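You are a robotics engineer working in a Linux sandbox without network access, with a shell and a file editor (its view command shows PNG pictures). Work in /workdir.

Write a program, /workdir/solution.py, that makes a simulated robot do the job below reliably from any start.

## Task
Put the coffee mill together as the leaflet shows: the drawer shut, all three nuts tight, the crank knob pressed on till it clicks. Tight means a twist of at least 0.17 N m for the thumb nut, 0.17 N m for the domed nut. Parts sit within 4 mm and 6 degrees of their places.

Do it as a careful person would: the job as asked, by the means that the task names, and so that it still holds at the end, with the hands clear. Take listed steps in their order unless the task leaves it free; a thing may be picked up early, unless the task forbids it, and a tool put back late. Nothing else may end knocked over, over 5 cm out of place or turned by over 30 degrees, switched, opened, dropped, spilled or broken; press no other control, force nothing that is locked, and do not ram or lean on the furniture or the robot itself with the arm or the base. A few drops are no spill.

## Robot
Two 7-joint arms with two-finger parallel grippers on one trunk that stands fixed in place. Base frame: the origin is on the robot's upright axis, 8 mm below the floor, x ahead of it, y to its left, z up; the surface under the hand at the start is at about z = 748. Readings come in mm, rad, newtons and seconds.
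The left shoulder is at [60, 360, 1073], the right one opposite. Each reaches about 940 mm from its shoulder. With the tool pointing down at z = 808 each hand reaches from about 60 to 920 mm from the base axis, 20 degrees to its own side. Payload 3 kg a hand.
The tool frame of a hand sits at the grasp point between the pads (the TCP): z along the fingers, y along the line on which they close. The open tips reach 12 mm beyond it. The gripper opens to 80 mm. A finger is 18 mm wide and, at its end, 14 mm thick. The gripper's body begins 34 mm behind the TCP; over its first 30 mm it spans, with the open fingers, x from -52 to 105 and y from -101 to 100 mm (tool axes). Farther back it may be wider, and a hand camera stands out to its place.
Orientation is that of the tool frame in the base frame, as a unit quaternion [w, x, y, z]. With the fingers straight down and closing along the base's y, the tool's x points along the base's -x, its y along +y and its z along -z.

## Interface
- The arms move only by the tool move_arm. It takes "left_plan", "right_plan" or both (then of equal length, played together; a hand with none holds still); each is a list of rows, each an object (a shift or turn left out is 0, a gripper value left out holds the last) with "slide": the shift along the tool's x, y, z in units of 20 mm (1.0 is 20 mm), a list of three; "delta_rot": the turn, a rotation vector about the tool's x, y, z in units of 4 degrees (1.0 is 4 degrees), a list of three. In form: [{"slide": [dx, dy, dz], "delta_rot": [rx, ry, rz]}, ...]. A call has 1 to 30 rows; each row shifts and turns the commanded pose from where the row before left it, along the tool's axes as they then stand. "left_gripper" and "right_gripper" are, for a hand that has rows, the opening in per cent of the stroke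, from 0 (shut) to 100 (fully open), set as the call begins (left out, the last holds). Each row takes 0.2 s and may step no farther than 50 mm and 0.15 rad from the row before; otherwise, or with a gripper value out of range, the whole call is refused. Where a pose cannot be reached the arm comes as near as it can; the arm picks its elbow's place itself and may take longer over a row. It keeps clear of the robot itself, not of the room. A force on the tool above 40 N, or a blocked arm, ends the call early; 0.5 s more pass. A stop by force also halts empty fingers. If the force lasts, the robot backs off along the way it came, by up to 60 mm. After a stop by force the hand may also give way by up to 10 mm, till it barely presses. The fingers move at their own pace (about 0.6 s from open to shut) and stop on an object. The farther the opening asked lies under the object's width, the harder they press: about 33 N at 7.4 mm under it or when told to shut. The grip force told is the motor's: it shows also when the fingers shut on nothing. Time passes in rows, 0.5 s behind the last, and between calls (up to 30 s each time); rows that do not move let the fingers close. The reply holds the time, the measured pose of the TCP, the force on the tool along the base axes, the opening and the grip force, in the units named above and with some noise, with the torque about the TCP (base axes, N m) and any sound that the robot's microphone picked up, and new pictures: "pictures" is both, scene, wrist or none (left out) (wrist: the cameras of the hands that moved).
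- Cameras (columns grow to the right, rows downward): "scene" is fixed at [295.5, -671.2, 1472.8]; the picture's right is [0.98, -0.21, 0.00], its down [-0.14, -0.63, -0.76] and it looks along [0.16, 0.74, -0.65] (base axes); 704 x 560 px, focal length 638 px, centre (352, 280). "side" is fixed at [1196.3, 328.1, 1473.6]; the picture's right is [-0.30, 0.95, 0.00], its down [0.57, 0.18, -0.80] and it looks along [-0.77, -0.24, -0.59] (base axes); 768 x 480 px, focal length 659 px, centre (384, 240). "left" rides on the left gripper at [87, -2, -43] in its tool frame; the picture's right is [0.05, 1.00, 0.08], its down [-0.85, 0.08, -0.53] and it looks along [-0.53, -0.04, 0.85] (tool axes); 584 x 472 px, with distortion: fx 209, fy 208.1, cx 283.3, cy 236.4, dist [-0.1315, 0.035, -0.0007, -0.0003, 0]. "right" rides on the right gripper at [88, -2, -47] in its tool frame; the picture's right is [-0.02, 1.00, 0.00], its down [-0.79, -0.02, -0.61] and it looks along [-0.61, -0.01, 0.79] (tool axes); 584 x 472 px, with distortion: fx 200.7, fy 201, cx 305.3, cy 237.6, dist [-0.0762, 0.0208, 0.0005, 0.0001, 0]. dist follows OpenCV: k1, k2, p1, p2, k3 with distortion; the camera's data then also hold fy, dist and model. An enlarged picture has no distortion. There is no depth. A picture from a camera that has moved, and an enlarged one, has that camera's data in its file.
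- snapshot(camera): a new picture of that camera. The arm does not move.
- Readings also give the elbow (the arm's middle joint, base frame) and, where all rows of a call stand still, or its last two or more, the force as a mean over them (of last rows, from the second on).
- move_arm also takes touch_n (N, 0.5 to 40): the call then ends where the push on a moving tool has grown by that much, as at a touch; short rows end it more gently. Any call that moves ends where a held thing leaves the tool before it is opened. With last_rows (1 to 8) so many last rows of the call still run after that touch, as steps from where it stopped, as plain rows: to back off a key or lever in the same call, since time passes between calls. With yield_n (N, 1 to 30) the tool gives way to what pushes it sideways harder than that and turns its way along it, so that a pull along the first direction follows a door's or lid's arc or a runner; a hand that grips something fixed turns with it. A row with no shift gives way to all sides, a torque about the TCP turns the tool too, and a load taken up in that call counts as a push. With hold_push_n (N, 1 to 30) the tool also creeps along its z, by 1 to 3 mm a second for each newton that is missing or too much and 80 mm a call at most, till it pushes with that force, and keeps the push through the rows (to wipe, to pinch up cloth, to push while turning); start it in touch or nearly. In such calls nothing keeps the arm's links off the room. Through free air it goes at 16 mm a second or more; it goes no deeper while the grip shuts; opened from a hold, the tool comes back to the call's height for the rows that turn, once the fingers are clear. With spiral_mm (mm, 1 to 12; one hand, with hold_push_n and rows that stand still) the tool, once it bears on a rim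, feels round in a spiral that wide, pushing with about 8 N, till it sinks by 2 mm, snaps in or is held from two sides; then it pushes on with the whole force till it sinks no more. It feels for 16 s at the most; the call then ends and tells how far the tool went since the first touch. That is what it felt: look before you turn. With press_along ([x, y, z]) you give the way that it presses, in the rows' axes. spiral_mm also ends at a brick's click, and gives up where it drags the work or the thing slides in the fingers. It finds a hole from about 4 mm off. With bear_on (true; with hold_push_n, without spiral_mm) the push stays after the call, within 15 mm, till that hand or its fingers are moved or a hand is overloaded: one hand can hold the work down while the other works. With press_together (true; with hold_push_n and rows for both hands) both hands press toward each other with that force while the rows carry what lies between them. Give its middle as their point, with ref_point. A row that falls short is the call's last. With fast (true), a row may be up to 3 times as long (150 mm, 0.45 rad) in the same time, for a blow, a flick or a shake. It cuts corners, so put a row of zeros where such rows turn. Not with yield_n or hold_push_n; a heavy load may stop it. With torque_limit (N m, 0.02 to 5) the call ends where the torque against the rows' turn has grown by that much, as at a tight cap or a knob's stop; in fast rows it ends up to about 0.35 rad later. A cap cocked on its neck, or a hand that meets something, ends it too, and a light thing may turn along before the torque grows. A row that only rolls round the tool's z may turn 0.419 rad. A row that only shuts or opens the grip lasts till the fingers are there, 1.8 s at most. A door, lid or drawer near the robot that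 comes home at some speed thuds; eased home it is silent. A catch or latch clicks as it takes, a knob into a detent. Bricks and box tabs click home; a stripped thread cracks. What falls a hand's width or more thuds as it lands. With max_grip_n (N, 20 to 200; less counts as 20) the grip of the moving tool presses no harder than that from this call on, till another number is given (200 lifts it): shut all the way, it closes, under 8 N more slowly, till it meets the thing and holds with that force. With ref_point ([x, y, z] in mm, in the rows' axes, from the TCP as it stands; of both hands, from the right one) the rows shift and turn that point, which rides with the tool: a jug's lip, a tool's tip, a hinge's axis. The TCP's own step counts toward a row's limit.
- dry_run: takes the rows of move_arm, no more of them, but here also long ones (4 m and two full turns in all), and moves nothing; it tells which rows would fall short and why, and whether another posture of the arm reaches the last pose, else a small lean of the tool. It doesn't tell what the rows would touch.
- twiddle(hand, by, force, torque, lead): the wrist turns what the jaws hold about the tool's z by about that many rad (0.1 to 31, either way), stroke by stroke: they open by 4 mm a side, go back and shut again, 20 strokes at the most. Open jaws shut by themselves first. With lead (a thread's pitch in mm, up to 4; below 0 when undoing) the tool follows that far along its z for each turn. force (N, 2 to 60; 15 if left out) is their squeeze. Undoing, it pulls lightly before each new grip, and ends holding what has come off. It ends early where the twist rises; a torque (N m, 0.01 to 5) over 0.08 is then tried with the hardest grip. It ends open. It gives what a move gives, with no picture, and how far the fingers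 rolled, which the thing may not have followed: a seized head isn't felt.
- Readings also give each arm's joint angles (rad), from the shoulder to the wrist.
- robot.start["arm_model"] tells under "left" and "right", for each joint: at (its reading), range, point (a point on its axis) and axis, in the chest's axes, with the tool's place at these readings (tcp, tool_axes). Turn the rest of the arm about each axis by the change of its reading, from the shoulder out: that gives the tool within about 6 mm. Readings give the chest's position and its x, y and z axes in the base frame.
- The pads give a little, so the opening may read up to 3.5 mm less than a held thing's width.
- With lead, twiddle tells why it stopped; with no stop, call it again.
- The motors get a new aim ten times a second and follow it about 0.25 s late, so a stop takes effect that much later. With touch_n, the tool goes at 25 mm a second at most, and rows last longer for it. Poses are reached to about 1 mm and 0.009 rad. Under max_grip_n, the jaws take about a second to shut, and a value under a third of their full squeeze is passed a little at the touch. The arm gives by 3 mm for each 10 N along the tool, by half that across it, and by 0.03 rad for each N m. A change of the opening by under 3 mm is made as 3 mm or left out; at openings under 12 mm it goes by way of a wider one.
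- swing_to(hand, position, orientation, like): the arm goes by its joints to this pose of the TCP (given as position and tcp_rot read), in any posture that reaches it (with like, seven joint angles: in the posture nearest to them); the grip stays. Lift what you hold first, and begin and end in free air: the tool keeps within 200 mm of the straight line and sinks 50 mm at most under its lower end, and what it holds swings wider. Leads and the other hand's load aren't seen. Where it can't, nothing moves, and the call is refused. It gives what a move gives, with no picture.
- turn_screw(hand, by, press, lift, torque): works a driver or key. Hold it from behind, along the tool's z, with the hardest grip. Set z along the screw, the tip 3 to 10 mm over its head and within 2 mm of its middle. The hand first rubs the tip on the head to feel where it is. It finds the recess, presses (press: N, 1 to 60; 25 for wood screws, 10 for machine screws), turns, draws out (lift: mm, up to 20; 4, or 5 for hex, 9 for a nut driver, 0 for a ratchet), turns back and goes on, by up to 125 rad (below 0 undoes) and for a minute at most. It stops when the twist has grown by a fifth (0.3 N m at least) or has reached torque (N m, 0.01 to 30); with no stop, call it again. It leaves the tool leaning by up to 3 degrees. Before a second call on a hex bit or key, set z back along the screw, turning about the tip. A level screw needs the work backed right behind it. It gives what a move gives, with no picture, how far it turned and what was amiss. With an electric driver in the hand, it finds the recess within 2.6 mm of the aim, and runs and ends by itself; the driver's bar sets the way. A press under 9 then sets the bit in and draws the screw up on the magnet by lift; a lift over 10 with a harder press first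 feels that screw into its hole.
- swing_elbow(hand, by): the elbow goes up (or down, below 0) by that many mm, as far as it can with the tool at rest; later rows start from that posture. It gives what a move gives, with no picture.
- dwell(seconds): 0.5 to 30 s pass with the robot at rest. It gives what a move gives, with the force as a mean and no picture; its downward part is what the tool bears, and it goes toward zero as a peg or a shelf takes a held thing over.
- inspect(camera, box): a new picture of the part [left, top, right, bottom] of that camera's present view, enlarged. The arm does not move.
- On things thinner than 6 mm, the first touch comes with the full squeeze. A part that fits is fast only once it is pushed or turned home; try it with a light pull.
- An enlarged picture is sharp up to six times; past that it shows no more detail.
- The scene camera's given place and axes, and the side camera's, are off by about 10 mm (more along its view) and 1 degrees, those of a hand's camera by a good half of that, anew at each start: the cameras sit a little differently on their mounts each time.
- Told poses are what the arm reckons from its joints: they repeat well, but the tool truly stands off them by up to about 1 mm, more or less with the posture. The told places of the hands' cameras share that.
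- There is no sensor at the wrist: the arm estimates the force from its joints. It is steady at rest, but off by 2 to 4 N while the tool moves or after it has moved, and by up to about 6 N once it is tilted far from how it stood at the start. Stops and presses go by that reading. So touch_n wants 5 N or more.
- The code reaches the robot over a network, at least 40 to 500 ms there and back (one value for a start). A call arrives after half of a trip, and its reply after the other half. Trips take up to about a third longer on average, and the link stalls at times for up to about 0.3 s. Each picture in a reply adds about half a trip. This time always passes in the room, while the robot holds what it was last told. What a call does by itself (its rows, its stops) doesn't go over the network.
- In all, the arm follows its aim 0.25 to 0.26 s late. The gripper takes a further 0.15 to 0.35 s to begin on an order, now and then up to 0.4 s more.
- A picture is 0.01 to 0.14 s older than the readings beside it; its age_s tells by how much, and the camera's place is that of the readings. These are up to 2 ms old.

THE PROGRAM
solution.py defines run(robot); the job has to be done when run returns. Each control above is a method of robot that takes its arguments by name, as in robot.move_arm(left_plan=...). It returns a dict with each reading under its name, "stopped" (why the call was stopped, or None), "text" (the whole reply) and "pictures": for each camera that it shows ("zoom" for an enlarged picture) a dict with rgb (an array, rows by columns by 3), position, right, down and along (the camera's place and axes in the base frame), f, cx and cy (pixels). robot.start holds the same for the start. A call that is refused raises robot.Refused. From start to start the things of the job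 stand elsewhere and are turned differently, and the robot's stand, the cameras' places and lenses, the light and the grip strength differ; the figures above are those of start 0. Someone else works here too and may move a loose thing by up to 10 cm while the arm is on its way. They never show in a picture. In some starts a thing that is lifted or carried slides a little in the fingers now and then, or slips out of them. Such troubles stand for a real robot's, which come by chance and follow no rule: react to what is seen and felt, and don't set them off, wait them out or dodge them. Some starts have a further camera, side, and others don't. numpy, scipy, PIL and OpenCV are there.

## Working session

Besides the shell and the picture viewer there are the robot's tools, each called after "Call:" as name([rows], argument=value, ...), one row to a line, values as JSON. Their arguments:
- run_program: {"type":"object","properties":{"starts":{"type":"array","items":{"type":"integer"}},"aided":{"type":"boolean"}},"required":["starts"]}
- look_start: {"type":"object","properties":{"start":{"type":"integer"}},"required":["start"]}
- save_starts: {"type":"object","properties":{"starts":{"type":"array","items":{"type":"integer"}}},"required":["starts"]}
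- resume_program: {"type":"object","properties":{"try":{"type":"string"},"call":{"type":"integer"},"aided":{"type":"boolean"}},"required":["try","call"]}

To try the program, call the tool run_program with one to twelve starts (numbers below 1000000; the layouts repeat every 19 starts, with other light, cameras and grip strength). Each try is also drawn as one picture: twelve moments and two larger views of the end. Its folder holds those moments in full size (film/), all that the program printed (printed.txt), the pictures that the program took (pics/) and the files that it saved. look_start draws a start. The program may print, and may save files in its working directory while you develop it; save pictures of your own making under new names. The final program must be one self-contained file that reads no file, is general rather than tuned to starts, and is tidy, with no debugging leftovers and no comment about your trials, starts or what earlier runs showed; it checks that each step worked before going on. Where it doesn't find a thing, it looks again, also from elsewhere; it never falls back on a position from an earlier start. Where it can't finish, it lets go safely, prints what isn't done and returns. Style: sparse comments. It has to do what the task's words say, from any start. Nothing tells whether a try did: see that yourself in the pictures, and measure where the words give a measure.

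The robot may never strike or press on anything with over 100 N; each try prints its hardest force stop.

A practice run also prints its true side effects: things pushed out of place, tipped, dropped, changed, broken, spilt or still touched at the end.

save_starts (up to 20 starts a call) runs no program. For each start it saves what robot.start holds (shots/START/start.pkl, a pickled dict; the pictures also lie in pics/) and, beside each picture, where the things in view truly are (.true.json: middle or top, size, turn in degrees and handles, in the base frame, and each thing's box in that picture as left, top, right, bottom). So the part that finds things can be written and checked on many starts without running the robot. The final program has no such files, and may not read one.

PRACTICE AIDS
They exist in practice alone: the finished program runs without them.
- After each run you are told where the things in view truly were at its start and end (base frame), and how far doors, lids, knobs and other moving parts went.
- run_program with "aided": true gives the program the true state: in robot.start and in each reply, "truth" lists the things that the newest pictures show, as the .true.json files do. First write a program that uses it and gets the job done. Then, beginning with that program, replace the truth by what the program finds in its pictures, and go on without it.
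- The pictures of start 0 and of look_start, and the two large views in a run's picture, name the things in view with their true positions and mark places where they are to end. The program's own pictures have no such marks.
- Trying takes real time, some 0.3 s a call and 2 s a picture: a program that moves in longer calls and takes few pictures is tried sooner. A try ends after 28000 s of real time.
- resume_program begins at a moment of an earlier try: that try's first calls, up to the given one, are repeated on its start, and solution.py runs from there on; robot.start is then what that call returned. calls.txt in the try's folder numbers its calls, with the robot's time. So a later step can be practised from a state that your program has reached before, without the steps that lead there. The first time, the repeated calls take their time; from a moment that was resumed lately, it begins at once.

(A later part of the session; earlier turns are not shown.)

```bash
cd /workdir && cat src/a_geom.py src/b_vision.py
```

```text
from collections import namedtuple

import cv2
import numpy as np
from scipy.spatial import cKDTree
from scipy.spatial.transform import Rotation

EX, EY, EZ = np.eye(3)
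norm = np.linalg.norm


# ---------------------------------------------------------------- poses

def rot(vector):
    return cv2.Rodrigues(np.asarray(vector, float))[0]


def rotvec(R):
    return Rotation.from_matrix(R[:3, :3]).as_rotvec()


def pose(p=(0, 0, 0), R=None):
    T = np.eye(4)
    T[:3, 3] = p
    if R is not None:
        T[:3, :3] = R[:3, :3]
    return T


def shift(x=0.0, y=0.0, z=0.0):
    return pose((x, y, z))


def turn(axis, degrees):
    return pose(R=rot(np.asarray(axis) * np.radians(degrees)))


def inv(T):
    return pose(-T[:3, :3].T @ T[:3, 3], T[:3, :3].T)


def apply(T, points):
    return np.asarray(points, float) @ T[:3, :3].T + T[:3, 3]


def unit(v):
    return v / np.maximum(norm(v, axis=-1, keepdims=True), 1e-12)


def wrap(degrees, period=360.0):
    return (degrees + period / 2) % period - period / 2


def yaw_of(T):
    return np.degrees(np.arctan2(T[1, 0], T[0, 0]))


def angle(a, b):
    return np.degrees(np.arccos(np.clip(unit(a) @ unit(b), -1, 1)))


def nudge(T, d):
    """T shifted by d[:3] and turned about its own origin by d[3:] (degrees), in base axes."""
    return pose(T[:3, 3] + d[:3], rot(np.radians(d[3:6])) @ T[:3, :3])


# ---------------------------------------------------------------- meshes

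class Mesh:
    """Triangles, and the edges between them that can show in a picture."""

    def __init__(self, vertices, triangles):
        self.V, self.F = np.asarray(vertices, float), np.asarray(triangles, int)
        self._edges = self._cloud = None

    def __add__(self, other):
        return Mesh(np.vstack([self.V, other.V]), np.vstack([self.F, other.F + len(self.V)]))

    def moved(self, T):
        return Mesh(apply(T, self.V), self.F)

    def scaled(self, factor):
        return Mesh(self.V * factor, self.F)

    def corners(self, margin=0.0):
        lo, hi = self.V.min(0) - margin, self.V.max(0) + margin
        return block(lo[0], hi[0], lo[1], hi[1], lo[2], hi[2]).V

    def cloud(self):
        """Points spread over the surface."""
        if self._cloud is None:
            spacing = np.clip(np.ptp(self.V, axis=0).max() / 32, 3.0, 12.0)
            points = [self.V]
            for a, b, c in self.V[self.F]:
                n = int(max(norm(b - a), norm(c - a), norm(c - b)) / spacing) + 1
                i, j = np.triu_indices(n + 1)
                points.append(a + np.outer(i / n, b - a) + np.outer((j - i) / n, c - a))
            points = np.vstack(points)
            self._cloud = points[np.unique(np.round(points / spacing), axis=0, return_index=True)[1]]
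        return self._cloud

    def edges(self):
        if self._edges is None:
            a, b, c = self.V[self.F].transpose(1, 0, 2)
            normals = unit(np.cross(b - a, c - a))
            pairs = np.sort(np.vstack([self.F[:, [0, 1]], self.F[:, [1, 2]], self.F[:, [2, 0]]]), axis=1)
            order = np.lexsort(pairs.T)
            pairs, face = pairs[order], order % len(self.F)
            twin = np.flatnonzero((pairs[1:] == pairs[:-1]).all(1))
            n1, n2 = normals[face[twin]], normals[face[twin + 1]]
            bend = (n1 * n2).sum(1)
            keep = bend < 0.99999
            self._edges = pairs[twin][keep], n1[keep], n2[keep], bend[keep] < 0.6
        return self._edges


def loft(rings, closed=False):
    """A solid through rings of equally many points; a closed one has a bore instead of caps."""
    n, k = len(rings[0]), len(rings)
    i = np.arange(n)
    j = (i + 1) % n
    V, F = list(rings), []
    for lo in range(k if closed else k - 1):
        a, b = lo * n, (lo + 1) % k * n
        F += [np.c_[a + i, a + j, b + j], np.c_[a + i, b + j, b + i]]
    if not closed:
        V += [rings[0].mean(0)[None], rings[-1].mean(0)[None]]
        F += [np.c_[0 * i + k * n, j, i], np.c_[0 * i + k * n + 1, (k - 1) * n + i, (k - 1) * n + j]]
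    return Mesh(np.vstack(V), np.vstack(F))


def circle(r, z, n=36, phase=0.0):
    a = (np.arange(n) + phase) * 2 * np.pi / n
    return np.c_[r * np.cos(a), r * np.sin(a), np.full(n, float(z))]


def lathe(*profile, closed=False, n=36):
    return loft([circle(r, z, n) for r, z in profile], closed)


def oblong(x0, x1, y0, y1, z):
    return np.array([[x1, y1, z], [x0, y1, z], [x0, y0, z], [x1, y0, z]], float)


def block(x0, x1, y0, y1, z0, z1):
    return loft([oblong(x0, x1, y0, y1, z0), oblong(x0, x1, y0, y1, z1)])


def frame(a, b, z, n=32):
    """n points round a rectangle of half sizes a and b, in step with those of a circle."""
    p = circle(1.0, z, n)
    p[:, :2] *= [a, b] / np.abs(p[:, :2]).max(1, keepdims=True)
    return p


def holed_plate(a, b, r, z0, z1):
    return loft([frame(a, b, z0), frame(a, b, z1), circle(r, z1, 32), circle(r, z0, 32)], closed=True)


# ---------------------------------------------------------------- pictures

class View:
    """An undistorted picture and the pose of its camera."""

    def __init__(self, picture, mount=None, blockers=()):
        self.rgb = np.asarray(picture['rgb'])
        self.f, self.centre = picture['f'], np.array([picture['cx'], picture['cy']]) - 0.5
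        self.told = camera_pose(picture)
        self.T = self.told if mount is None else self.told @ mount
        self.size = np.array(self.rgb.shape[1::-1])
        self.blockers = list(blockers)
        self.seen = self._slopes = None

    @property
    def eye(self):
        return self.T[:3, 3]

    def project(self, points, T=None):
        T = self.T if T is None else T
        X = (points - T[:3, 3]) @ T[:3, :3]
        return self.centre + self.f * X[..., :2] / np.maximum(X[..., 2:], 1.0)

    def rays(self, pixels):
        d = (np.asarray(pixels, float) - self.centre) / self.f
        return np.concatenate([d, np.ones_like(d[..., :1])], -1) @ self.T[:3, :3].T

    def on_level(self, pixels, z):
        d = self.rays(pixels)
        return self.eye + d * (z - self.eye[2]) / np.minimum(d[..., 2:], -1e-3)

    def inside(self, pixels, margin=3):
        within = ((pixels > margin) & (pixels < self.size - 1 - margin)).all(-1)
        return within if self.seen is None else within & (sample(self.seen, pixels) > 0)

    def per_mm(self, point):
        return self.f / max((point - self.eye) @ self.T[:3, 2], 1.0)

    def slopes(self):
        if self._slopes is None:
            image = cv2.GaussianBlur(self.rgb.astype(np.float32), (0, 0), 1.0)
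            self._slopes = [np.int16(cv2.Sobel(image, -1, 1, 0, scale=8)), np.int16(cv2.Sobel(image, -1, 0, 1, scale=8)),
                            np.int16(64 * (cv2.GaussianBlur(image.mean(2), (0, 0), 5.0) + 25.0))]
        return self._slopes

    def slope(self, pixels, normals):
        """Colour change across the given directions, and the local brightness."""
        gx, gy, level = (np.float32(sample(image, pixels)) for image in self.slopes())
        g = gx * normals[..., :1].astype(np.float32) + gy * normals[..., 1:].astype(np.float32)
        return np.sqrt((g * g).sum(-1)), level


def camera_pose(picture):
    u, _, vt = np.linalg.svd(np.array([picture['right'], picture['down'], picture['along']], float).T)
    return pose(picture['position'], u @ vt)


def sample(image, pixels):
    flat = np.asarray(pixels, np.float32).reshape(-1, 2)
    grid = np.zeros((len(flat) // 1024 + 1, 1024, 2), np.float32)
    grid.reshape(-1, 2)[:len(flat)] = flat
    out = cv2.remap(image, grid, None, cv2.INTER_LINEAR, borderMode=cv2.BORDER_REPLICATE)
    return out.reshape(-1, *image.shape[2:])[:len(flat)].reshape(*pixels.shape[:-1], *image.shape[2:])


def mosaic(tiles, bounds, f=640.0):
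    """Pictures taken from one place, joined into one that looks straight down and takes in the bounds."""
    R = turn(EX, 180)[:3, :3]
    corners = (bounds - tiles[0].eye) @ R
    corners = f * corners[:, :2] / corners[:, 2:]
    lo = np.floor(corners.min(0))
    w, h = (corners.max(0) - lo).astype(int)
    view = View({'rgb': np.zeros((h, w, 3), np.uint8), 'f': f, 'cx': -lo[0], 'cy': -lo[1], 'position': tiles[0].eye,
                 'right': R[:, 0], 'down': R[:, 1], 'along': R[:, 2]})
    total, weight = np.zeros((h, w, 3), np.float32), np.zeros((h, w), np.float32)
    square = np.array([[-100, -100], [100, -100], [100, 100], [-100, 100]])
    for tile in tiles:
        pixels = tile.size / 2 + square
        H = cv2.getPerspectiveTransform(np.float32(pixels), np.float32(view.project(tile.eye + 300 * tile.rays(pixels))))
        inset = np.minimum.outer(*(np.minimum(np.arange(n), np.arange(n)[::-1]) for n in tile.size[::-1]))
        share = cv2.warpPerspective(np.float32(np.maximum(inset - 2, 0)), H, (w, h))
        total += cv2.warpPerspective(cv2.GaussianBlur(tile.rgb, (0, 0), 0.6), H, (w, h)) * share[..., None]
        weight += share
    view.rgb[:] = total / np.maximum(weight, 1e-6)[..., None]
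    view.seen = cv2.erode(np.uint8(weight > 0) & ~silhouette(view, tiles[0].blockers), np.ones((9, 9)), borderValue=0)
    return view


def silhouette(view, solids):
    mask = np.zeros(view.size[::-1], np.uint8)
    for mesh, T in solids:
        for triangle in np.int32(np.clip(view.project(apply(T, mesh.V)), -3e4, 3e4).round())[mesh.F]:
            cv2.fillConvexPoly(mask, triangle, 1)
    return mask


def hidden(points, eye, solids):
    """Which points lie behind one of the solids, given as (mesh, pose)."""
    d = points - eye
    reach = norm(d, axis=1)
    d = (d / reach[:, None]).astype(np.float32)
    out = np.zeros(len(points), bool)
    for mesh, T in solids:
        a, b, c = (apply(T, mesh.V) - eye)[mesh.F].transpose(1, 0, 2)
        n = np.cross(b - a, c - a)
        level = (n * a).sum(1)
        front = level < 0
        a, b, c, n, level = a[front], b[front], c[front], n[front], level[front]
        within = np.ones((len(d), len(a)), bool)
        for p, q in ((a, b), (b, c), (c, a)):
            within &= d @ unit(np.cross(q, p)).T.astype(np.float32) > -1e-7
        i, j = np.nonzero(within)
        depth = level[j] / np.minimum((d[i] * n[j]).sum(1), -1e-9)
        out[i[(depth > 0) & (depth < reach[i] - 0.4)]] = True
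    return out


def outline(mesh, T, view, others=(), spacing=4.0, most=500):
    """Points on the edges of a mesh that show in a view, and their directions, in the mesh's frame."""
    pairs, n1, n2, sharp = mesh.edges()
    sight = apply(inv(T), view.eye) - mesh.V[pairs[:, 0]]
    f1, f2 = (n1 * sight).sum(1) > 0, (n2 * sight).sum(1) > 0
    pairs = pairs[(f1 != f2) | (sharp & f1)]
    ends = view.project(apply(T, mesh.V))[pairs]
    run = np.r_[0, np.cumsum(np.minimum(norm(ends[:, 1] - ends[:, 0], axis=1), 3000))]
    at = np.arange(spacing / 2, run[-1], spacing)
    k = np.searchsorted(run, at) - 1
    part = ((at - run[k]) / (run[k + 1] - run[k]))[:, None]
    a, b = mesh.V[pairs[k, 0]], mesh.V[pairs[k, 1]]
    points = a + part * (b - a)
    world = apply(T, points)
    keep = np.flatnonzero(view.inside(view.project(world)))
    keep = keep[::len(keep) // (2 * most) + 1]
    keep = keep[~hidden(world[keep], view.eye, [(mesh, T), *others])]
    outline.last = pairs[k][keep], part[keep]  #DEV
    return points[keep], unit(b - a)[keep]


def edge_normals(view, points, directions):
    pixels = view.project(points)
    t = unit(view.project(points + 0.1 * directions) - pixels)
    return pixels, np.stack([-t[..., 1], t[..., 0]], -1)


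def saturate(contrast):
    return contrast ** 2 / (contrast ** 2 + 0.035 ** 2)


class Match:
    """The picture's edges near the outline of a mesh: up to four for each outline point."""

    def __init__(self, mesh, T, view, others, reach):
        self.view = view
        self.points, directions = outline(mesh, T, view, others)
        self.source = outline.last  #DEV
        self.pixels, self.normals = edge_normals(view, apply(T, self.points), directions @ T[:3, :3].T)
        steps = np.arange(-np.ceil(reach) - 2, np.ceil(reach) + 2.1, 0.5)
        n = self.normals[:, None]
        line = self.pixels[:, None] + n * steps[:, None]
        along = n[..., ::-1] * [1.5, -1.5]
        g, level = np.mean([view.slope(line + k * along, n) for k in (-1, 0, 1)], 0)
        lo, mid, hi = g[:, :-2], g[:, 1:-1], g[:, 2:]
        contrast = np.where((mid > lo) & (mid >= hi) & view.inside(line[:, 1:-1], 1), mid / level[:, 1:-1], 0)
        place = steps[1:-1] + 0.25 * (hi - lo) / np.maximum(2 * mid - lo - hi, 1e-6) * (contrast > 0)
        best = np.argsort(-contrast, axis=1)[:, :4]
        self.offsets = np.take_along_axis(place, best, 1)
        contrast = np.take_along_axis(contrast, best, 1)
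        self.strength = saturate(contrast) * np.sqrt(contrast / (contrast[:, :1] + 1e-6))

    def across(self, pixels):
        return ((pixels - self.pixels) * self.normals).sum(1)

    def pull(self, at, sigma):
        gap = self.offsets - at[:, None]
        w = self.strength * np.exp(-0.5 * (gap / sigma) ** 2)
        total = w.sum(1)
        return (w * gap).sum(1) / (total + 1e-9), total / (total + 0.25)


def settle(matches, place, x, prior, sigmas):
    """Moves the parameters x so that the outlines, at place(x) across their edges, meet the picture's edges."""
    for sigma in sigmas:
        at = place(x)
        flat = np.concatenate(at)
        J = np.array([(np.concatenate(place(x + 1e-2 * e)) - flat) / 1e-2 for e in np.eye(len(x))]).T
        splits = np.cumsum([len(a) for a in at])[:-1]
        dx = np.zeros(len(x))
        for _ in range(6):
            pulls = [m.pull(a, sigma) for m, a in zip(matches, np.split(flat + J @ dx, splits))]
            gap, w = (np.concatenate(v) for v in zip(*pulls))
            JW = J.T * w / (3 * sigma) ** 2
            dx += np.linalg.solve(JW @ J + np.diag(prior ** -2.0), JW @ gap - (x + dx) / prior ** 2)
        x = x + dx
    return x


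def fit(mesh, T, views, prior, reach, others=(), axes=None):
    """The pose near T at which a mesh meets the edges in the views, and the share of its outline found there.

    prior: how far it may be off, as shifts (mm) and turns (degrees) along the given axes.
    reach: how far from its outline edges are sought at first (mm).
    """
    axes = np.eye(3) if axes is None else axes[:3, :3]
    x, prior = np.zeros(6), np.maximum(np.asarray(prior, float), 1e-3)
    reach = max(reach * np.mean([v.per_mm(apply(T, mesh.V.mean(0))) for v in views]), 4.0)

    def posed(x):
        return nudge(T, np.r_[axes @ x[:3], axes @ x[3:]])

    def place(x):
        return [m.across(m.view.project(apply(posed(x), m.points))) for m in matches]

    for r in np.geomspace(reach, 3.0, 2 + int(np.log2(reach / 3.0) * 1.3)):
        matches = [Match(mesh, posed(x), v, [*others, *v.blockers], r) for v in views]
        x = settle(matches, place, x, prior, [r / 2, r / 3.2])
    found = np.concatenate([m.pull(a, 1.2)[1] for m, a in zip(matches, place(x))])
    quality = found.sum() / (len(found) + 10)
    trace_fit(mesh, T, posed(x), views, others, quality)  #DEV
    return posed(x), quality


class EdgeMap:
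    """For a view that looks straight down: how well each place shows an edge of each of eight directions."""
    SEEN = 1024

    def __init__(self, view):
        self.view, self.open = view, view.seen[::2, ::2].copy()
        gx, gy, level = map(np.float32, view.slopes())
        xx, yy, xy = (gx * gx).sum(2), (gy * gy).sum(2), (gx * gy).sum(2)
        strength = 15.49 * saturate(np.sqrt(xx + yy) / level)
        c, s = (xx - yy) / (xx + yy + 1), 2 * xy / (xx + yy + 1)
        self.layers = [cv2.dilate(np.uint8(strength * np.maximum(c * np.cos(a) + s * np.sin(a), 0) ** 2 + 0.5),
                                  np.ones((2, 2)))[::2, ::2].copy() for a in np.float32(np.arange(8) * np.pi / 4)]

    def cover(self, solid):
        self.open &= ~cv2.dilate(silhouette(self.view, [solid]), np.ones((9, 9)))[::2, ::2]

    def spread(self, pixels):
        discs = [cv2.getStructuringElement(cv2.MORPH_ELLIPSE, (2 * round(pixels * k / 2) + 1,) * 2) for k in (0.5, 1.1)]
        return np.array([(sum(cv2.dilate(layer * self.open, d) for d in discs) // 2 + np.uint16(self.SEEN)) * self.open
                         for layer in self.layers])


def sketch(mesh, sight, cache):
    """Up to 60 points of a mesh's outline as it shows from about that direction."""
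    key = tuple(np.round(unit(sight) * 3.5))
    if key not in cache:
        along, size = -unit(np.array(key) + 0.01), norm(np.ptp(mesh.V, axis=0))
        right = unit(np.cross(along, [0.8, 0.6, 0.01]))
        view = View({'rgb': np.zeros((400, 400, 0)), 'f': 2000, 'cx': 200, 'cy': 200, 'right': right, 'along': along,
                     'down': np.cross(along, right), 'position': mesh.corners().mean(0) - 6 * size * along})
        points, directions = outline(mesh, np.eye(4), view, most=120)
        some = np.linspace(0, len(points) - 1, 60).astype(int)
        cache[key] = points[some], directions[some]
    return cache[key]


def search(mesh, stances, maps, area, step, count, cache=None):
    """The likeliest poses of a mesh, as (score, pose): each of the stances, shifted over the area (x0, x1, y0, y1)."""
    cache = {} if cache is None else cache
    middle = mesh.corners().mean(0)
    layers = [m.spread(step * m.view.per_mm(apply(stances[0], middle))) for m in maps]
    offsets = np.arange(-80, 80, step)
    found = []
    for x, y in np.mgrid[area[0] + 80:area[1] + 80:160, area[2] + 80:area[3] + 80:160].reshape(2, -1).T:
        near = apply(shift(x, y) @ stances[0], middle) + oblong(-70, 70, -70, 70, 0)
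        useful = [(m.view, layer) for m, layer in zip(maps, layers) if m.view.inside(m.view.project(near)).any()]
        for T in shift(x, y) @ np.array(stances if useful else []).reshape(-1, 4, 4):
            total = seen = 0
            for view, layer in useful:
                points, directions = sketch(mesh, apply(inv(T), view.eye) - middle, cache)
                points = apply(T, points)
                pixels, normals = edge_normals(view, points, directions @ T[:3, :3].T)
                way = np.round(np.arctan2(normals[:, 1], normals[:, 0]) * 8 / np.pi).astype(int) % 8
                moves = np.outer(view.f / (view.eye[2] - points[:, 2]), offsets)
                _, h, w = layer.shape
                columns = np.clip((pixels[:, :1] + moves + 1.5) // 2, 0, w - 1).astype(int)
                rows = np.clip((pixels[:, 1:] - moves + 1.5) // 2, 0, h - 1).astype(int)
                sums = layer.take(((way[:, None] * h + rows) * w)[:, None] + columns[..., None]).sum(0, np.uint16)
                total, seen = total + sums % EdgeMap.SEEN, seen + sums // EdgeMap.SEEN
            score = np.float32(total / 15 / (np.maximum(seen, 42) + 6))
            peaks = np.argwhere((score > 0.2) & (score >= cv2.dilate(score, np.ones((9, 9)))))
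            for i, j in sorted(peaks, key=lambda p: -score[p[0], p[1]])[:3]:
                found.append((score[i, j], shift(offsets[i], offsets[j]) @ T))
    best = []
    for score, T in sorted(found, key=lambda f: -f[0]):
        if all(norm(apply(T - other, mesh.corners()), axis=1).max() > 4 * step for _, other in best):
            best.append((score, T))
            if len(best) == count:
                break
    return best
```

```bash
cd /workdir && cat src/c_parts.py src/d_arm.py
```

```text
# ---------------------------------------------------------------- the mill (nominal mm; each start has its own scale)

CASE_TOP, CASE_FRONT, CASE_FLOOR = 95.0, 56.9, 11.6
STUD_X, STUD_SHOULDER, STUD_TOP = 59.1, 143.4, 162.0
LID_KNOB_Y, CRANK_PIN_X = 30.45, 85.9


def segment(r, y, z, n=25):
    a = np.linspace(np.arcsin(y / r), np.pi - np.arcsin(y / r), n)
    return np.c_[r * np.cos(a), r * np.sin(a), np.full(n, z)]


def cog(z):
    a = np.radians(np.arange(12)[:, None] * 30 + np.array([-9.0, -5.5, 5.5, 9.0])).ravel()
    r = np.tile([19.05, 17.65, 17.65, 19.05], 12)
    return np.c_[r * np.cos(a), r * np.sin(a), np.full(48, z)]


def case_mesh():
    def face(a, z0, z1, y):
        return np.array([[a, y, z1], [a, y, z0], [-a, y, z0], [-a, y, z1]])

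    stud = lathe((5.24, CASE_TOP), (5.24, STUD_SHOULDER), (2.85, STUD_SHOULDER), (2.85, 160.5), (1.9, STUD_TOP), n=20)
    walls = loft([face(40.66, 11.42, 53.46, 48), face(40.66, 11.42, 53.46, -CASE_FRONT),
                  face(64.5, 11.41, 84.25, -CASE_FRONT), face(64.5, 11.41, 84.25, CASE_FRONT)])
    return (block(-73.8, 73.8, -66.3, 66.3, 0.9, 11.4) + walls + holed_plate(72.2, 62.65, 23.4, 84.25, CASE_TOP)
            + block(-23.85, 23.85, -CASE_FRONT - 0.1, -CASE_FRONT, 63.6, 76.6)
            + stud.moved(shift(STUD_X)) + stud.moved(shift(-STUD_X)))


def part_meshes():
    hole = lathe((3.43, -0.02), (3.43, 7.27), n=24)
    return {
        'case': case_mesh(),
        'drawer': loft([oblong(-39.9, 39.9, 0, 101, 0), oblong(-39.9, 39.9, 0, 101, 41.2),
                        oblong(-37.2, 37.2, 2, 97.4, 41.2), oblong(-37.2, 37.2, 2, 97.4, 3)])
        + block(-45, 45, -7.8, 0, 0.6, 46)
        + lathe((4.1, 7.8), (4.1, 19.5), (9.55, 19.5), (9.55, 27.6), n=24).moved(shift(z=23.8) @ turn(EX, 90)),
        'ring': lathe((22.88, 0.2), (22.88, 21.4), (26.7, 21.4), (26.7, 31.8), (17.9, 31.8), (17.9, 0.2), closed=True),
        'spindle': lathe((2.4, 0), (2.4, 7.3), (15.3, 7.3), (15.3, 13.5), (6.5, 41.3), (4.73, 41.3), (4.73, 110.6), n=24)
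        + block(-3.15, 3.15, -3.15, 3.15, 110.6, 128.6) + lathe((2.83, 128.6), (2.83, 138.5), (1.85, 140), n=20),
        'hopper': lathe((30.47, 0.5), (30.47, 13.5), (49.5, 38.45), (49.5, 47.5), (46.6, 47.5), (46.6, 39.5),
                        (25.86, 11.2), (27.2, 10.6), (27.2, 0.5), closed=True, n=60),
        'bridge': block(-70.45, 70.45, -10.4, 10.4, 0, 7.25) + lathe((5.2, -0.02), (5.2, 7.27), n=24)
        + hole.moved(shift(STUD_X)) + hole.moved(shift(-STUD_X)),
        'thumb nut': lathe((7.5, 0), (7.5, 2.9), (11.8, 2.9), (11.8, 12), (9.5, 12.65), (4, 12.65), (3.2, 11.88))
        + lathe((3.2, 11), (3.2, 11.9)),
        'lid': loft([segment(45.55, 12.35, 0), segment(45.55, 12.35, 6.05)])
        + loft([segment(50.8, 11.6, 6.05), segment(50.8, 11.6, 8.45)])
        + lathe((4.66, 8.45), (4.66, 11.3), (6.65, 13.3), (6.65, 22.3), (5.15, 23.8), n=24).moved(shift(y=LID_KNOB_Y)),
        'sleeve': lathe((8.6, 0), (8.6, 12.65), (5.5, 12.65), (5.2, 0), closed=True),
        'setting ring': loft([cog(0), cog(7.4)]) + block(-3.5, 3.5, -3.5, 3.5, -0.02, 7.42),
        'crank': block(-10.32, 10.32, -10.32, 10.32, 0, 10.6) + block(-3.62, 3.62, -3.62, 3.62, -0.02, 10.62)
        + block(10.32, 93.3, -6.55, 6.55, 0.9, 6.4)
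        + lathe((3.8, 6.4), (3.8, 23.7), (2.8, 24.7), n=20).moved(shift(CRANK_PIN_X)),
        'domed nut': lathe((7.47, 0), (7.47, 3.15), (10.9, 3.15), (10.9, 12.25), (7.5, 12.65), (7.5, 15.15),
                           (3.65, 18.55)),
        'knob': lathe((4.6, 12), (4.6, 0), (10.43, 0), (10.43, 17.73))
        + lathe((10.5, 17.73), (15.07, 23.7), (15.07, 34.2), (12.7, 37.55), (6.2, 39.9)),
    }


# seat: the part's pose on the case; turns: into how many like ways round it fits; depth: its way from first contact
Fitting = namedtuple('Fitting', 'kind seat depth')
ROUND = 24
TURNS = {'case': 1, 'drawer': 1, 'spindle': 4, 'bridge': 2, 'lid': 1, 'setting ring': 4, 'crank': 1}
LEAFLET = [
    Fitting('drawer', shift(0, -CASE_FRONT, CASE_FLOOR), 101.0),
    Fitting('ring', shift(z=74.5), 20.5),
    Fitting('spindle', shift(z=54.2), 52.0),
    Fitting('hopper', shift(z=CASE_TOP), 10.4),
    Fitting('bridge', shift(z=STUD_SHOULDER), 50.5),
    Fitting('thumb nut', shift(STUD_X, 0, 150.8), 11.7),
    Fitting('thumb nut', shift(-STUD_X, 0, 150.8), 11.7),
    Fitting('lid', shift(z=136.4), 14.0),
    Fitting('lid', shift(z=136.4) @ turn(EZ, 180), 14.0),
    Fitting('sleeve', shift(z=150.8), 43.2),
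    Fitting('setting ring', shift(z=163.4), 30.1),
    Fitting('crank', shift(z=170.9), 22.6),
    Fitting('domed nut', shift(z=181.5), 12.0),
    Fitting('knob', shift(CRANK_PIN_X, 0, 177.3), 18.3),
]

# G: the tool's pose in the part's frame; exact: whether the part can be fitted from this grip
Grip = namedtuple('Grip', 'G width cost exact')


def part_grips(scale):
    def grips(point, width, yaws=(0,), exact=(0,), roll=0, cost=0.0, pitches=(0, -15, 15, -30, 30, -45, 45)):
        return [Grip(pose(np.array(point) * scale) @ turn(EX, roll) @ turn(EZ, yaw) @ turn(EY, pitch) @ DOWN,
                     width * scale, cost + abs(pitch) / 8, pitch in exact) for yaw in yaws for pitch in pitches]

    both, around = (0, 180), range(0, 360, 30)
    return {
        'case': [g for y in (-42.5, 42.5) for g in grips((0, y, 92), 41.3, both, pitches=(0,))],
        'drawer': grips((0, -23.5, 27.2), 18, (90,)) + grips((0, -23.5, 27.2), 18, (-90,), ())
        + [g for x in (-38.5, 38.5) for g in grips((x, 40, 38), 2.7, (90, -90), (), cost=1.0)],
        'ring': grips((0, 0, 35.5), 52.6),
        'spindle': grips((0, 0, 123), 6.4),
        'hopper': grips((0, 44.8, 35.5), 4.6, both, roll=-33),
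        'bridge': grips((0, 0, 14.5), 20.7),
        'thumb nut': grips((0, 0, 15), 22),
        'lid': grips((0, LID_KNOB_Y, 24.5), 12, around),
        'sleeve': grips((0, 0, 15), 16),
        'setting ring': grips((0, 0, 14), 37.3, (0, 30, 60)),
        'crank': grips((0, 0, 14.5), 20.6, both) + grips((35, 0, 14), 13.1, both, (), cost=1.0)
        + grips((CRANK_PIN_X, 0, 21), 6, around, (), cost=3.0),
        'domed nut': grips((0, 0, 15.5), 21),
        'knob': grips((0, 0, 30), 29.3, pitches=(0, -30, 30, -40, 40, -50, 50, -79, 79)),
    }


# ---------------------------------------------------------------- arms

DOWN = pose(R=np.diag([-1.0, 1.0, -1.0]))
TIP = 12.0
STILL = {'slide': [0.0, 0.0, 0.0]}


class Trouble(Exception):
    """A step did not work."""


def hand_boxes(width):
    """The hand as boxes (x0, x1, y0, y1, z0, z1) in the tool frame."""
    w = width / 2
    finger = np.array([[-5.5, 5.5, w, w + 13.8, 9, TIP], [-8.8, 8.8, w, w + 14.2, -5, 9.5],
                       [-9.5, 9.5, w + 7, w + 22, -12, -5], [-10, 10, w + 12, w + 29, -19, -12],
                       [-10.5, 10.5, w + 15, w + 36, -35, -19]])
    other = finger[:, [0, 1, 3, 2, 4, 5]] * [1, 1, -1, -1, 1, 1]
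    body = [[-21, 21, -102, 102, -56, -34], [-27, 27, -103, 103, -76, -56], [-33, 33, -112, 112, -130, -76],
            [-53, -20, -19, 19, -90, -36], [70, 110, -20, 18, -82, -38], [30, 80, -9, 7, -104, -62],
            [-62, 62, -85, 85, -165, -110], [-55, 55, -55, 55, -260, -165]]
    return np.vstack([finger, other, body])


def pads_mesh(width):
    w = width / 2
    return block(-8.7, 8.7, w, w + 9.4, -5.3, 10) + block(-8.7, 8.7, -w - 9.4, -w, -5.3, 10)


def hand_mesh(width):
    """What the hand hides from its own camera, with a little to spare."""
    w = width / 2 - 0.25
    finger = (loft([oblong(-11, 11, w + 17, w + 42, -36), oblong(-11, 11, w + 19, w + 39, -24),
                    oblong(-9.5, 9.5, w + 7, w + 17, -5)]) + block(-9.2, 9.2, w, w + 15, -5.8, 11))
    return finger + finger.moved(turn(EZ, 180)) + block(-19, 22, -104, 104, -100, -32.5)


def tool_pose(p, yaw, lean=(0.0, 0.0, 0.0)):
    return pose(p, rot(lean)) @ turn(EZ, yaw) @ DOWN


def lean_and_yaw(T):
    down = -T[:3, 2]
    lean = unit(np.cross(EZ, down)) * np.radians(angle(EZ, down))
    return lean, yaw_of(pose(R=rot(-lean)) @ T @ DOWN)


def drawn_back(T, way):
    """The tool's pose moved upward in the plane of the pads."""
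    return pose(way * unit(EZ - T[2, 1] * T[:3, 1])) @ T


def between(A, B, step, step_turn=0.13):
    """Poses along the straight way from A (left out) to B."""
    d, r = B[:3, 3] - A[:3, 3], rotvec(B[:3, :3] @ A[:3, :3].T)
    n = int(max(1, np.ceil(norm(d) / step), np.ceil(norm(r) / step_turn)))
    return [pose(A[:3, 3] + d * t, rot(r * t) @ A[:3, :3]) for t in np.arange(1, n + 1) / n]


class Arm:
    def __init__(self, robot, side):
        self.robot, self.side = robot, side
        self.sign = 1 if side == 'left' else -1
        model = robot.start['arm_model'][side]
        self.chest = pose(robot.start['chest position'], np.array(robot.start['chest axes']).T)
        self.q_at, self.limits = np.array(model['at']), np.array(model['range'])
        self.pivots, self.axes = np.array(model['point']), unit(np.array(model['axis']))
        self.tool_at = pose(model['tcp'], np.array(model['tool_axes']).T)
        self.shoulder = apply(self.chest, self.pivots[0])
        self.read(robot.start)
        self.aim = self.T
        self.lens = robot.start['pictures'].get(side) or robot.snapshot(camera=side)['pictures'][side]
        self.bracket = inv(self.T) @ camera_pose(self.lens)
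        self.mount = np.eye(4)
        self.load, self.hold = None, np.eye(4)

    def read(self, reply):
        w, x, y, z = reply[self.side + '_tcp_rot']
        self.T = pose(reply[self.side + '_position'], Rotation.from_quat([x, y, z, w]).as_matrix())
        self.q = np.array(reply[self.side + '_joint angles'])
        self.force = np.array(reply[self.side + '_ft_force'])
        self.torque = np.array(reply[self.side + '_torque'])
        self.width = reply[self.side + '_grip_width']
        self.squeeze = reply[self.side + '_finger_force']
        self.stopped, self.text = reply['stopped'], reply['text']
        trace_reply(self, reply)  #DEV

    @property
    def camera(self):
        """The camera's pose in the tool frame."""
        return self.bracket @ self.mount

    def chain(self, q):
        T, pivots, axes = self.chest, [], []
        for pivot, axis, a in zip(self.pivots, self.axes, q - self.q_at):
            pivots.append(apply(T, pivot))
            axes.append(T[:3, :3] @ axis)
            R = rot(axis * a)
            T = T @ pose(pivot - R @ pivot, R)
        return T @ self.tool_at, np.array(pivots), np.array(axes)

    def bearing(self, p):
        return np.degrees(np.arctan2(p[1] - self.shoulder[1], p[0] - self.shoulder[0]))

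    def easy_yaw(self, p):
        """The hand's yaw at p with the last joint in the middle of its range."""
        return self.bearing(p) + self.sign * np.degrees(self.limits[6].mean())

    def twist(self, T):
        return wrap(lean_and_yaw(T)[1] - self.easy_yaw(apply(T, [0, 0, -200])))

    def strain(self, T):
        """How awkward it is to hold the tool at T; infinite where it is plainly out of reach."""
        flange = apply(T, [0, 0, -207]) - self.shoulder
        ahead = flange * [1, 1, 0]
        wrist = flange - 88 * unit(ahead - (ahead @ T[:3, 2]) * T[:3, 2])
        span, twist = norm(wrist), abs(self.twist(T))
        if not 235 < span < 712 or norm(wrist[:2]) < 200 or twist > 140 or angle(-T[:3, 2], EZ) > 53:
            return np.inf
        return (twist / 100) ** 4 + ((span - 460) / 215) ** 8

    def posture(self, T):
        """Joint angles, elbow up and well inside their ranges, that reach T; None if there are none."""
        q = np.array([-self.sign * np.radians(self.bearing(T[:3, 3])), 0.4, 0, 1.9, 0, 0.85,
                      self.limits[6].mean() + self.sign * np.radians(self.twist(T))])
        ease = np.array([1, 1, 0.25, 1, 1, 1, 1])
        for _ in range(25):
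            at, pivots, axes = self.chain(q)
            error = np.r_[(T[:3, 3] - at[:3, 3]) / 300, cv2.Rodrigues(T[:3, :3] @ at[:3, :3].T)[0].ravel()]
            if norm(error) < 3e-3:
                spare = np.minimum(q - self.limits[:, 0], self.limits[:, 1] - q)
                return q if (spare > [0.15, 0.1, 0.15, 0.12, 0.2, 0.2, 0.3]).all() and q[3] > 0.65 else None
            J = np.vstack([np.cross(axes, at[:3, 3] - pivots).T / 300, axes.T]) * ease
            step = ease * (J.T @ np.linalg.solve(J @ J.T + 2e-3 * np.eye(6), error))
            q = q + step * min(1.0, 0.5 / np.abs(step).max())
        return None

    def arc(self, A, B):
        """Poses from A to B that go round the arm's column and keep the last joint inside its range."""
        def state(T):
            yaw = self.easy_yaw(apply(T, [0, 0, -200])) + self.twist(T)
            return np.r_[self.bearing(T[:3, 3]), norm((T[:3, 3] - self.shoulder)[:2]), T[2, 3], yaw, lean_and_yaw(T)[0]]

        a, b = state(A), state(B)
        way = np.hypot(norm((b - a)[1:3]), np.radians(b[0] - a[0]) * max(a[1], b[1]))
        n = int(max(way / 36, (abs(b[3] - a[3]) + np.degrees(norm((b - a)[4:]))) / 7.5)) + 1
        column = shift(*self.shoulder[:2])
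        return [tool_pose(apply(column @ turn(EZ, s[0]), [s[1], 0, s[2]]), s[3], s[4:])
                for s in np.linspace(a, b, n + 1)[1:]]

    def rows(self, rows, grip=None, **options):
        if grip is not None:
            options[self.side + '_gripper'] = float(np.clip(grip / 0.8, 0, 100))
        self.read(self.robot.move_arm(**{self.side + '_plan': rows}, **options))

    def follow(self, poses, rest=1, **options):
        """Moves through the poses; tells whether it got to the end without a stop."""
        rows = []
        for T in poses:
            step = inv(self.aim) @ T
            step[:3, 3] = step[:3, 3].round(1)  # the robot takes shifts in tenths of a millimetre
            rows.append({'slide': (step[:3, 3] / 20).tolist(), 'delta_rot': (np.degrees(rotvec(step)) / 4).tolist()})
            self.aim = pose(apply(self.aim, step[:3, 3]), T)
        rows += [STILL] * rest
        for k in range(0, len(rows), 30):
            self.rows(rows[k:k + 30], **options)
            if self.stopped or 'out of reach' in self.text:
                self.aim = self.T
                return False
        return True

    def go(self, poses, **options):
        """Moves through free air."""
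        if not self.follow(poses, **options) and (self.stopped or self.miss(poses[-1])[0] > 3):
            raise Trouble(f'the {self.side} arm was held up: {self.stopped or "out of reach"}')

    def move(self, T, step=30.0, **options):
        self.go(between(self.aim, T, step), **options)

    def miss(self, T):
        return norm(T[:3, 3] - self.T[:3, 3]), np.degrees(norm(rotvec(inv(T) @ self.T)))

    def home_in(self, T, within=0.35, point=(0, 0, 0), tries=4):
        """Small corrections in free air, till a point that rides with the tool is where T puts it."""
        for k in range(tries):
            error = apply(T, point) - apply(self.T, point)
            if norm(error * [1, 1, 0.5]) < within and self.miss(T)[1] < 0.6:
                break
            self.aim = pose(error * (0.3 if k else 0.0)) @ self.T
            self.move(T)

    def touch(self, T, force=8.0, step=1.0):
        """Moves toward T; tells whether it met something on the way."""
        return not self.follow(between(self.aim, T, step), touch_n=force)

    def grip(self, width, force=200):
        self.rows([STILL] * 2, grip=width, max_grip_n=force)

    def look(self, points):
        """An enlarged picture from the hand's camera that takes in the points."""
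        lens = self.lens
        size = np.array(lens['rgb'].shape[1::-1])
        X = apply(inv(self.T @ self.camera), points)
        X = np.c_[np.clip(X[:, :2] / np.maximum(X[:, 2:], 1.0), -1.6, 1.6), np.ones(len(X))]
        K = np.array([[lens['f'], 0, lens['cx']], [0, lens.get('fy', lens['f']), lens['cy']], [0, 0, 1]])
        pixels = cv2.projectPoints(X, np.zeros(3), np.zeros(3), K, np.array(lens.get('dist', [0.0] * 5), float))[0][:, 0]
        lo, hi = np.clip([pixels.min(0), pixels.max(0)], 0, size)
        half = size / 2 * np.clip(((hi - lo) / size).max(), 1 / 6, 1)
        middle = np.clip((lo + hi) / 2, half, size - half)
        box = [int(round(v)) for v in (*(middle - half), *(middle + half))]
        reply = self.robot.inspect(camera=self.side, box=box)
        trace_picture(self, reply)  #DEV
        return View(reply['pictures']['zoom'], self.mount, [(hand_mesh(self.width), self.T)])
```

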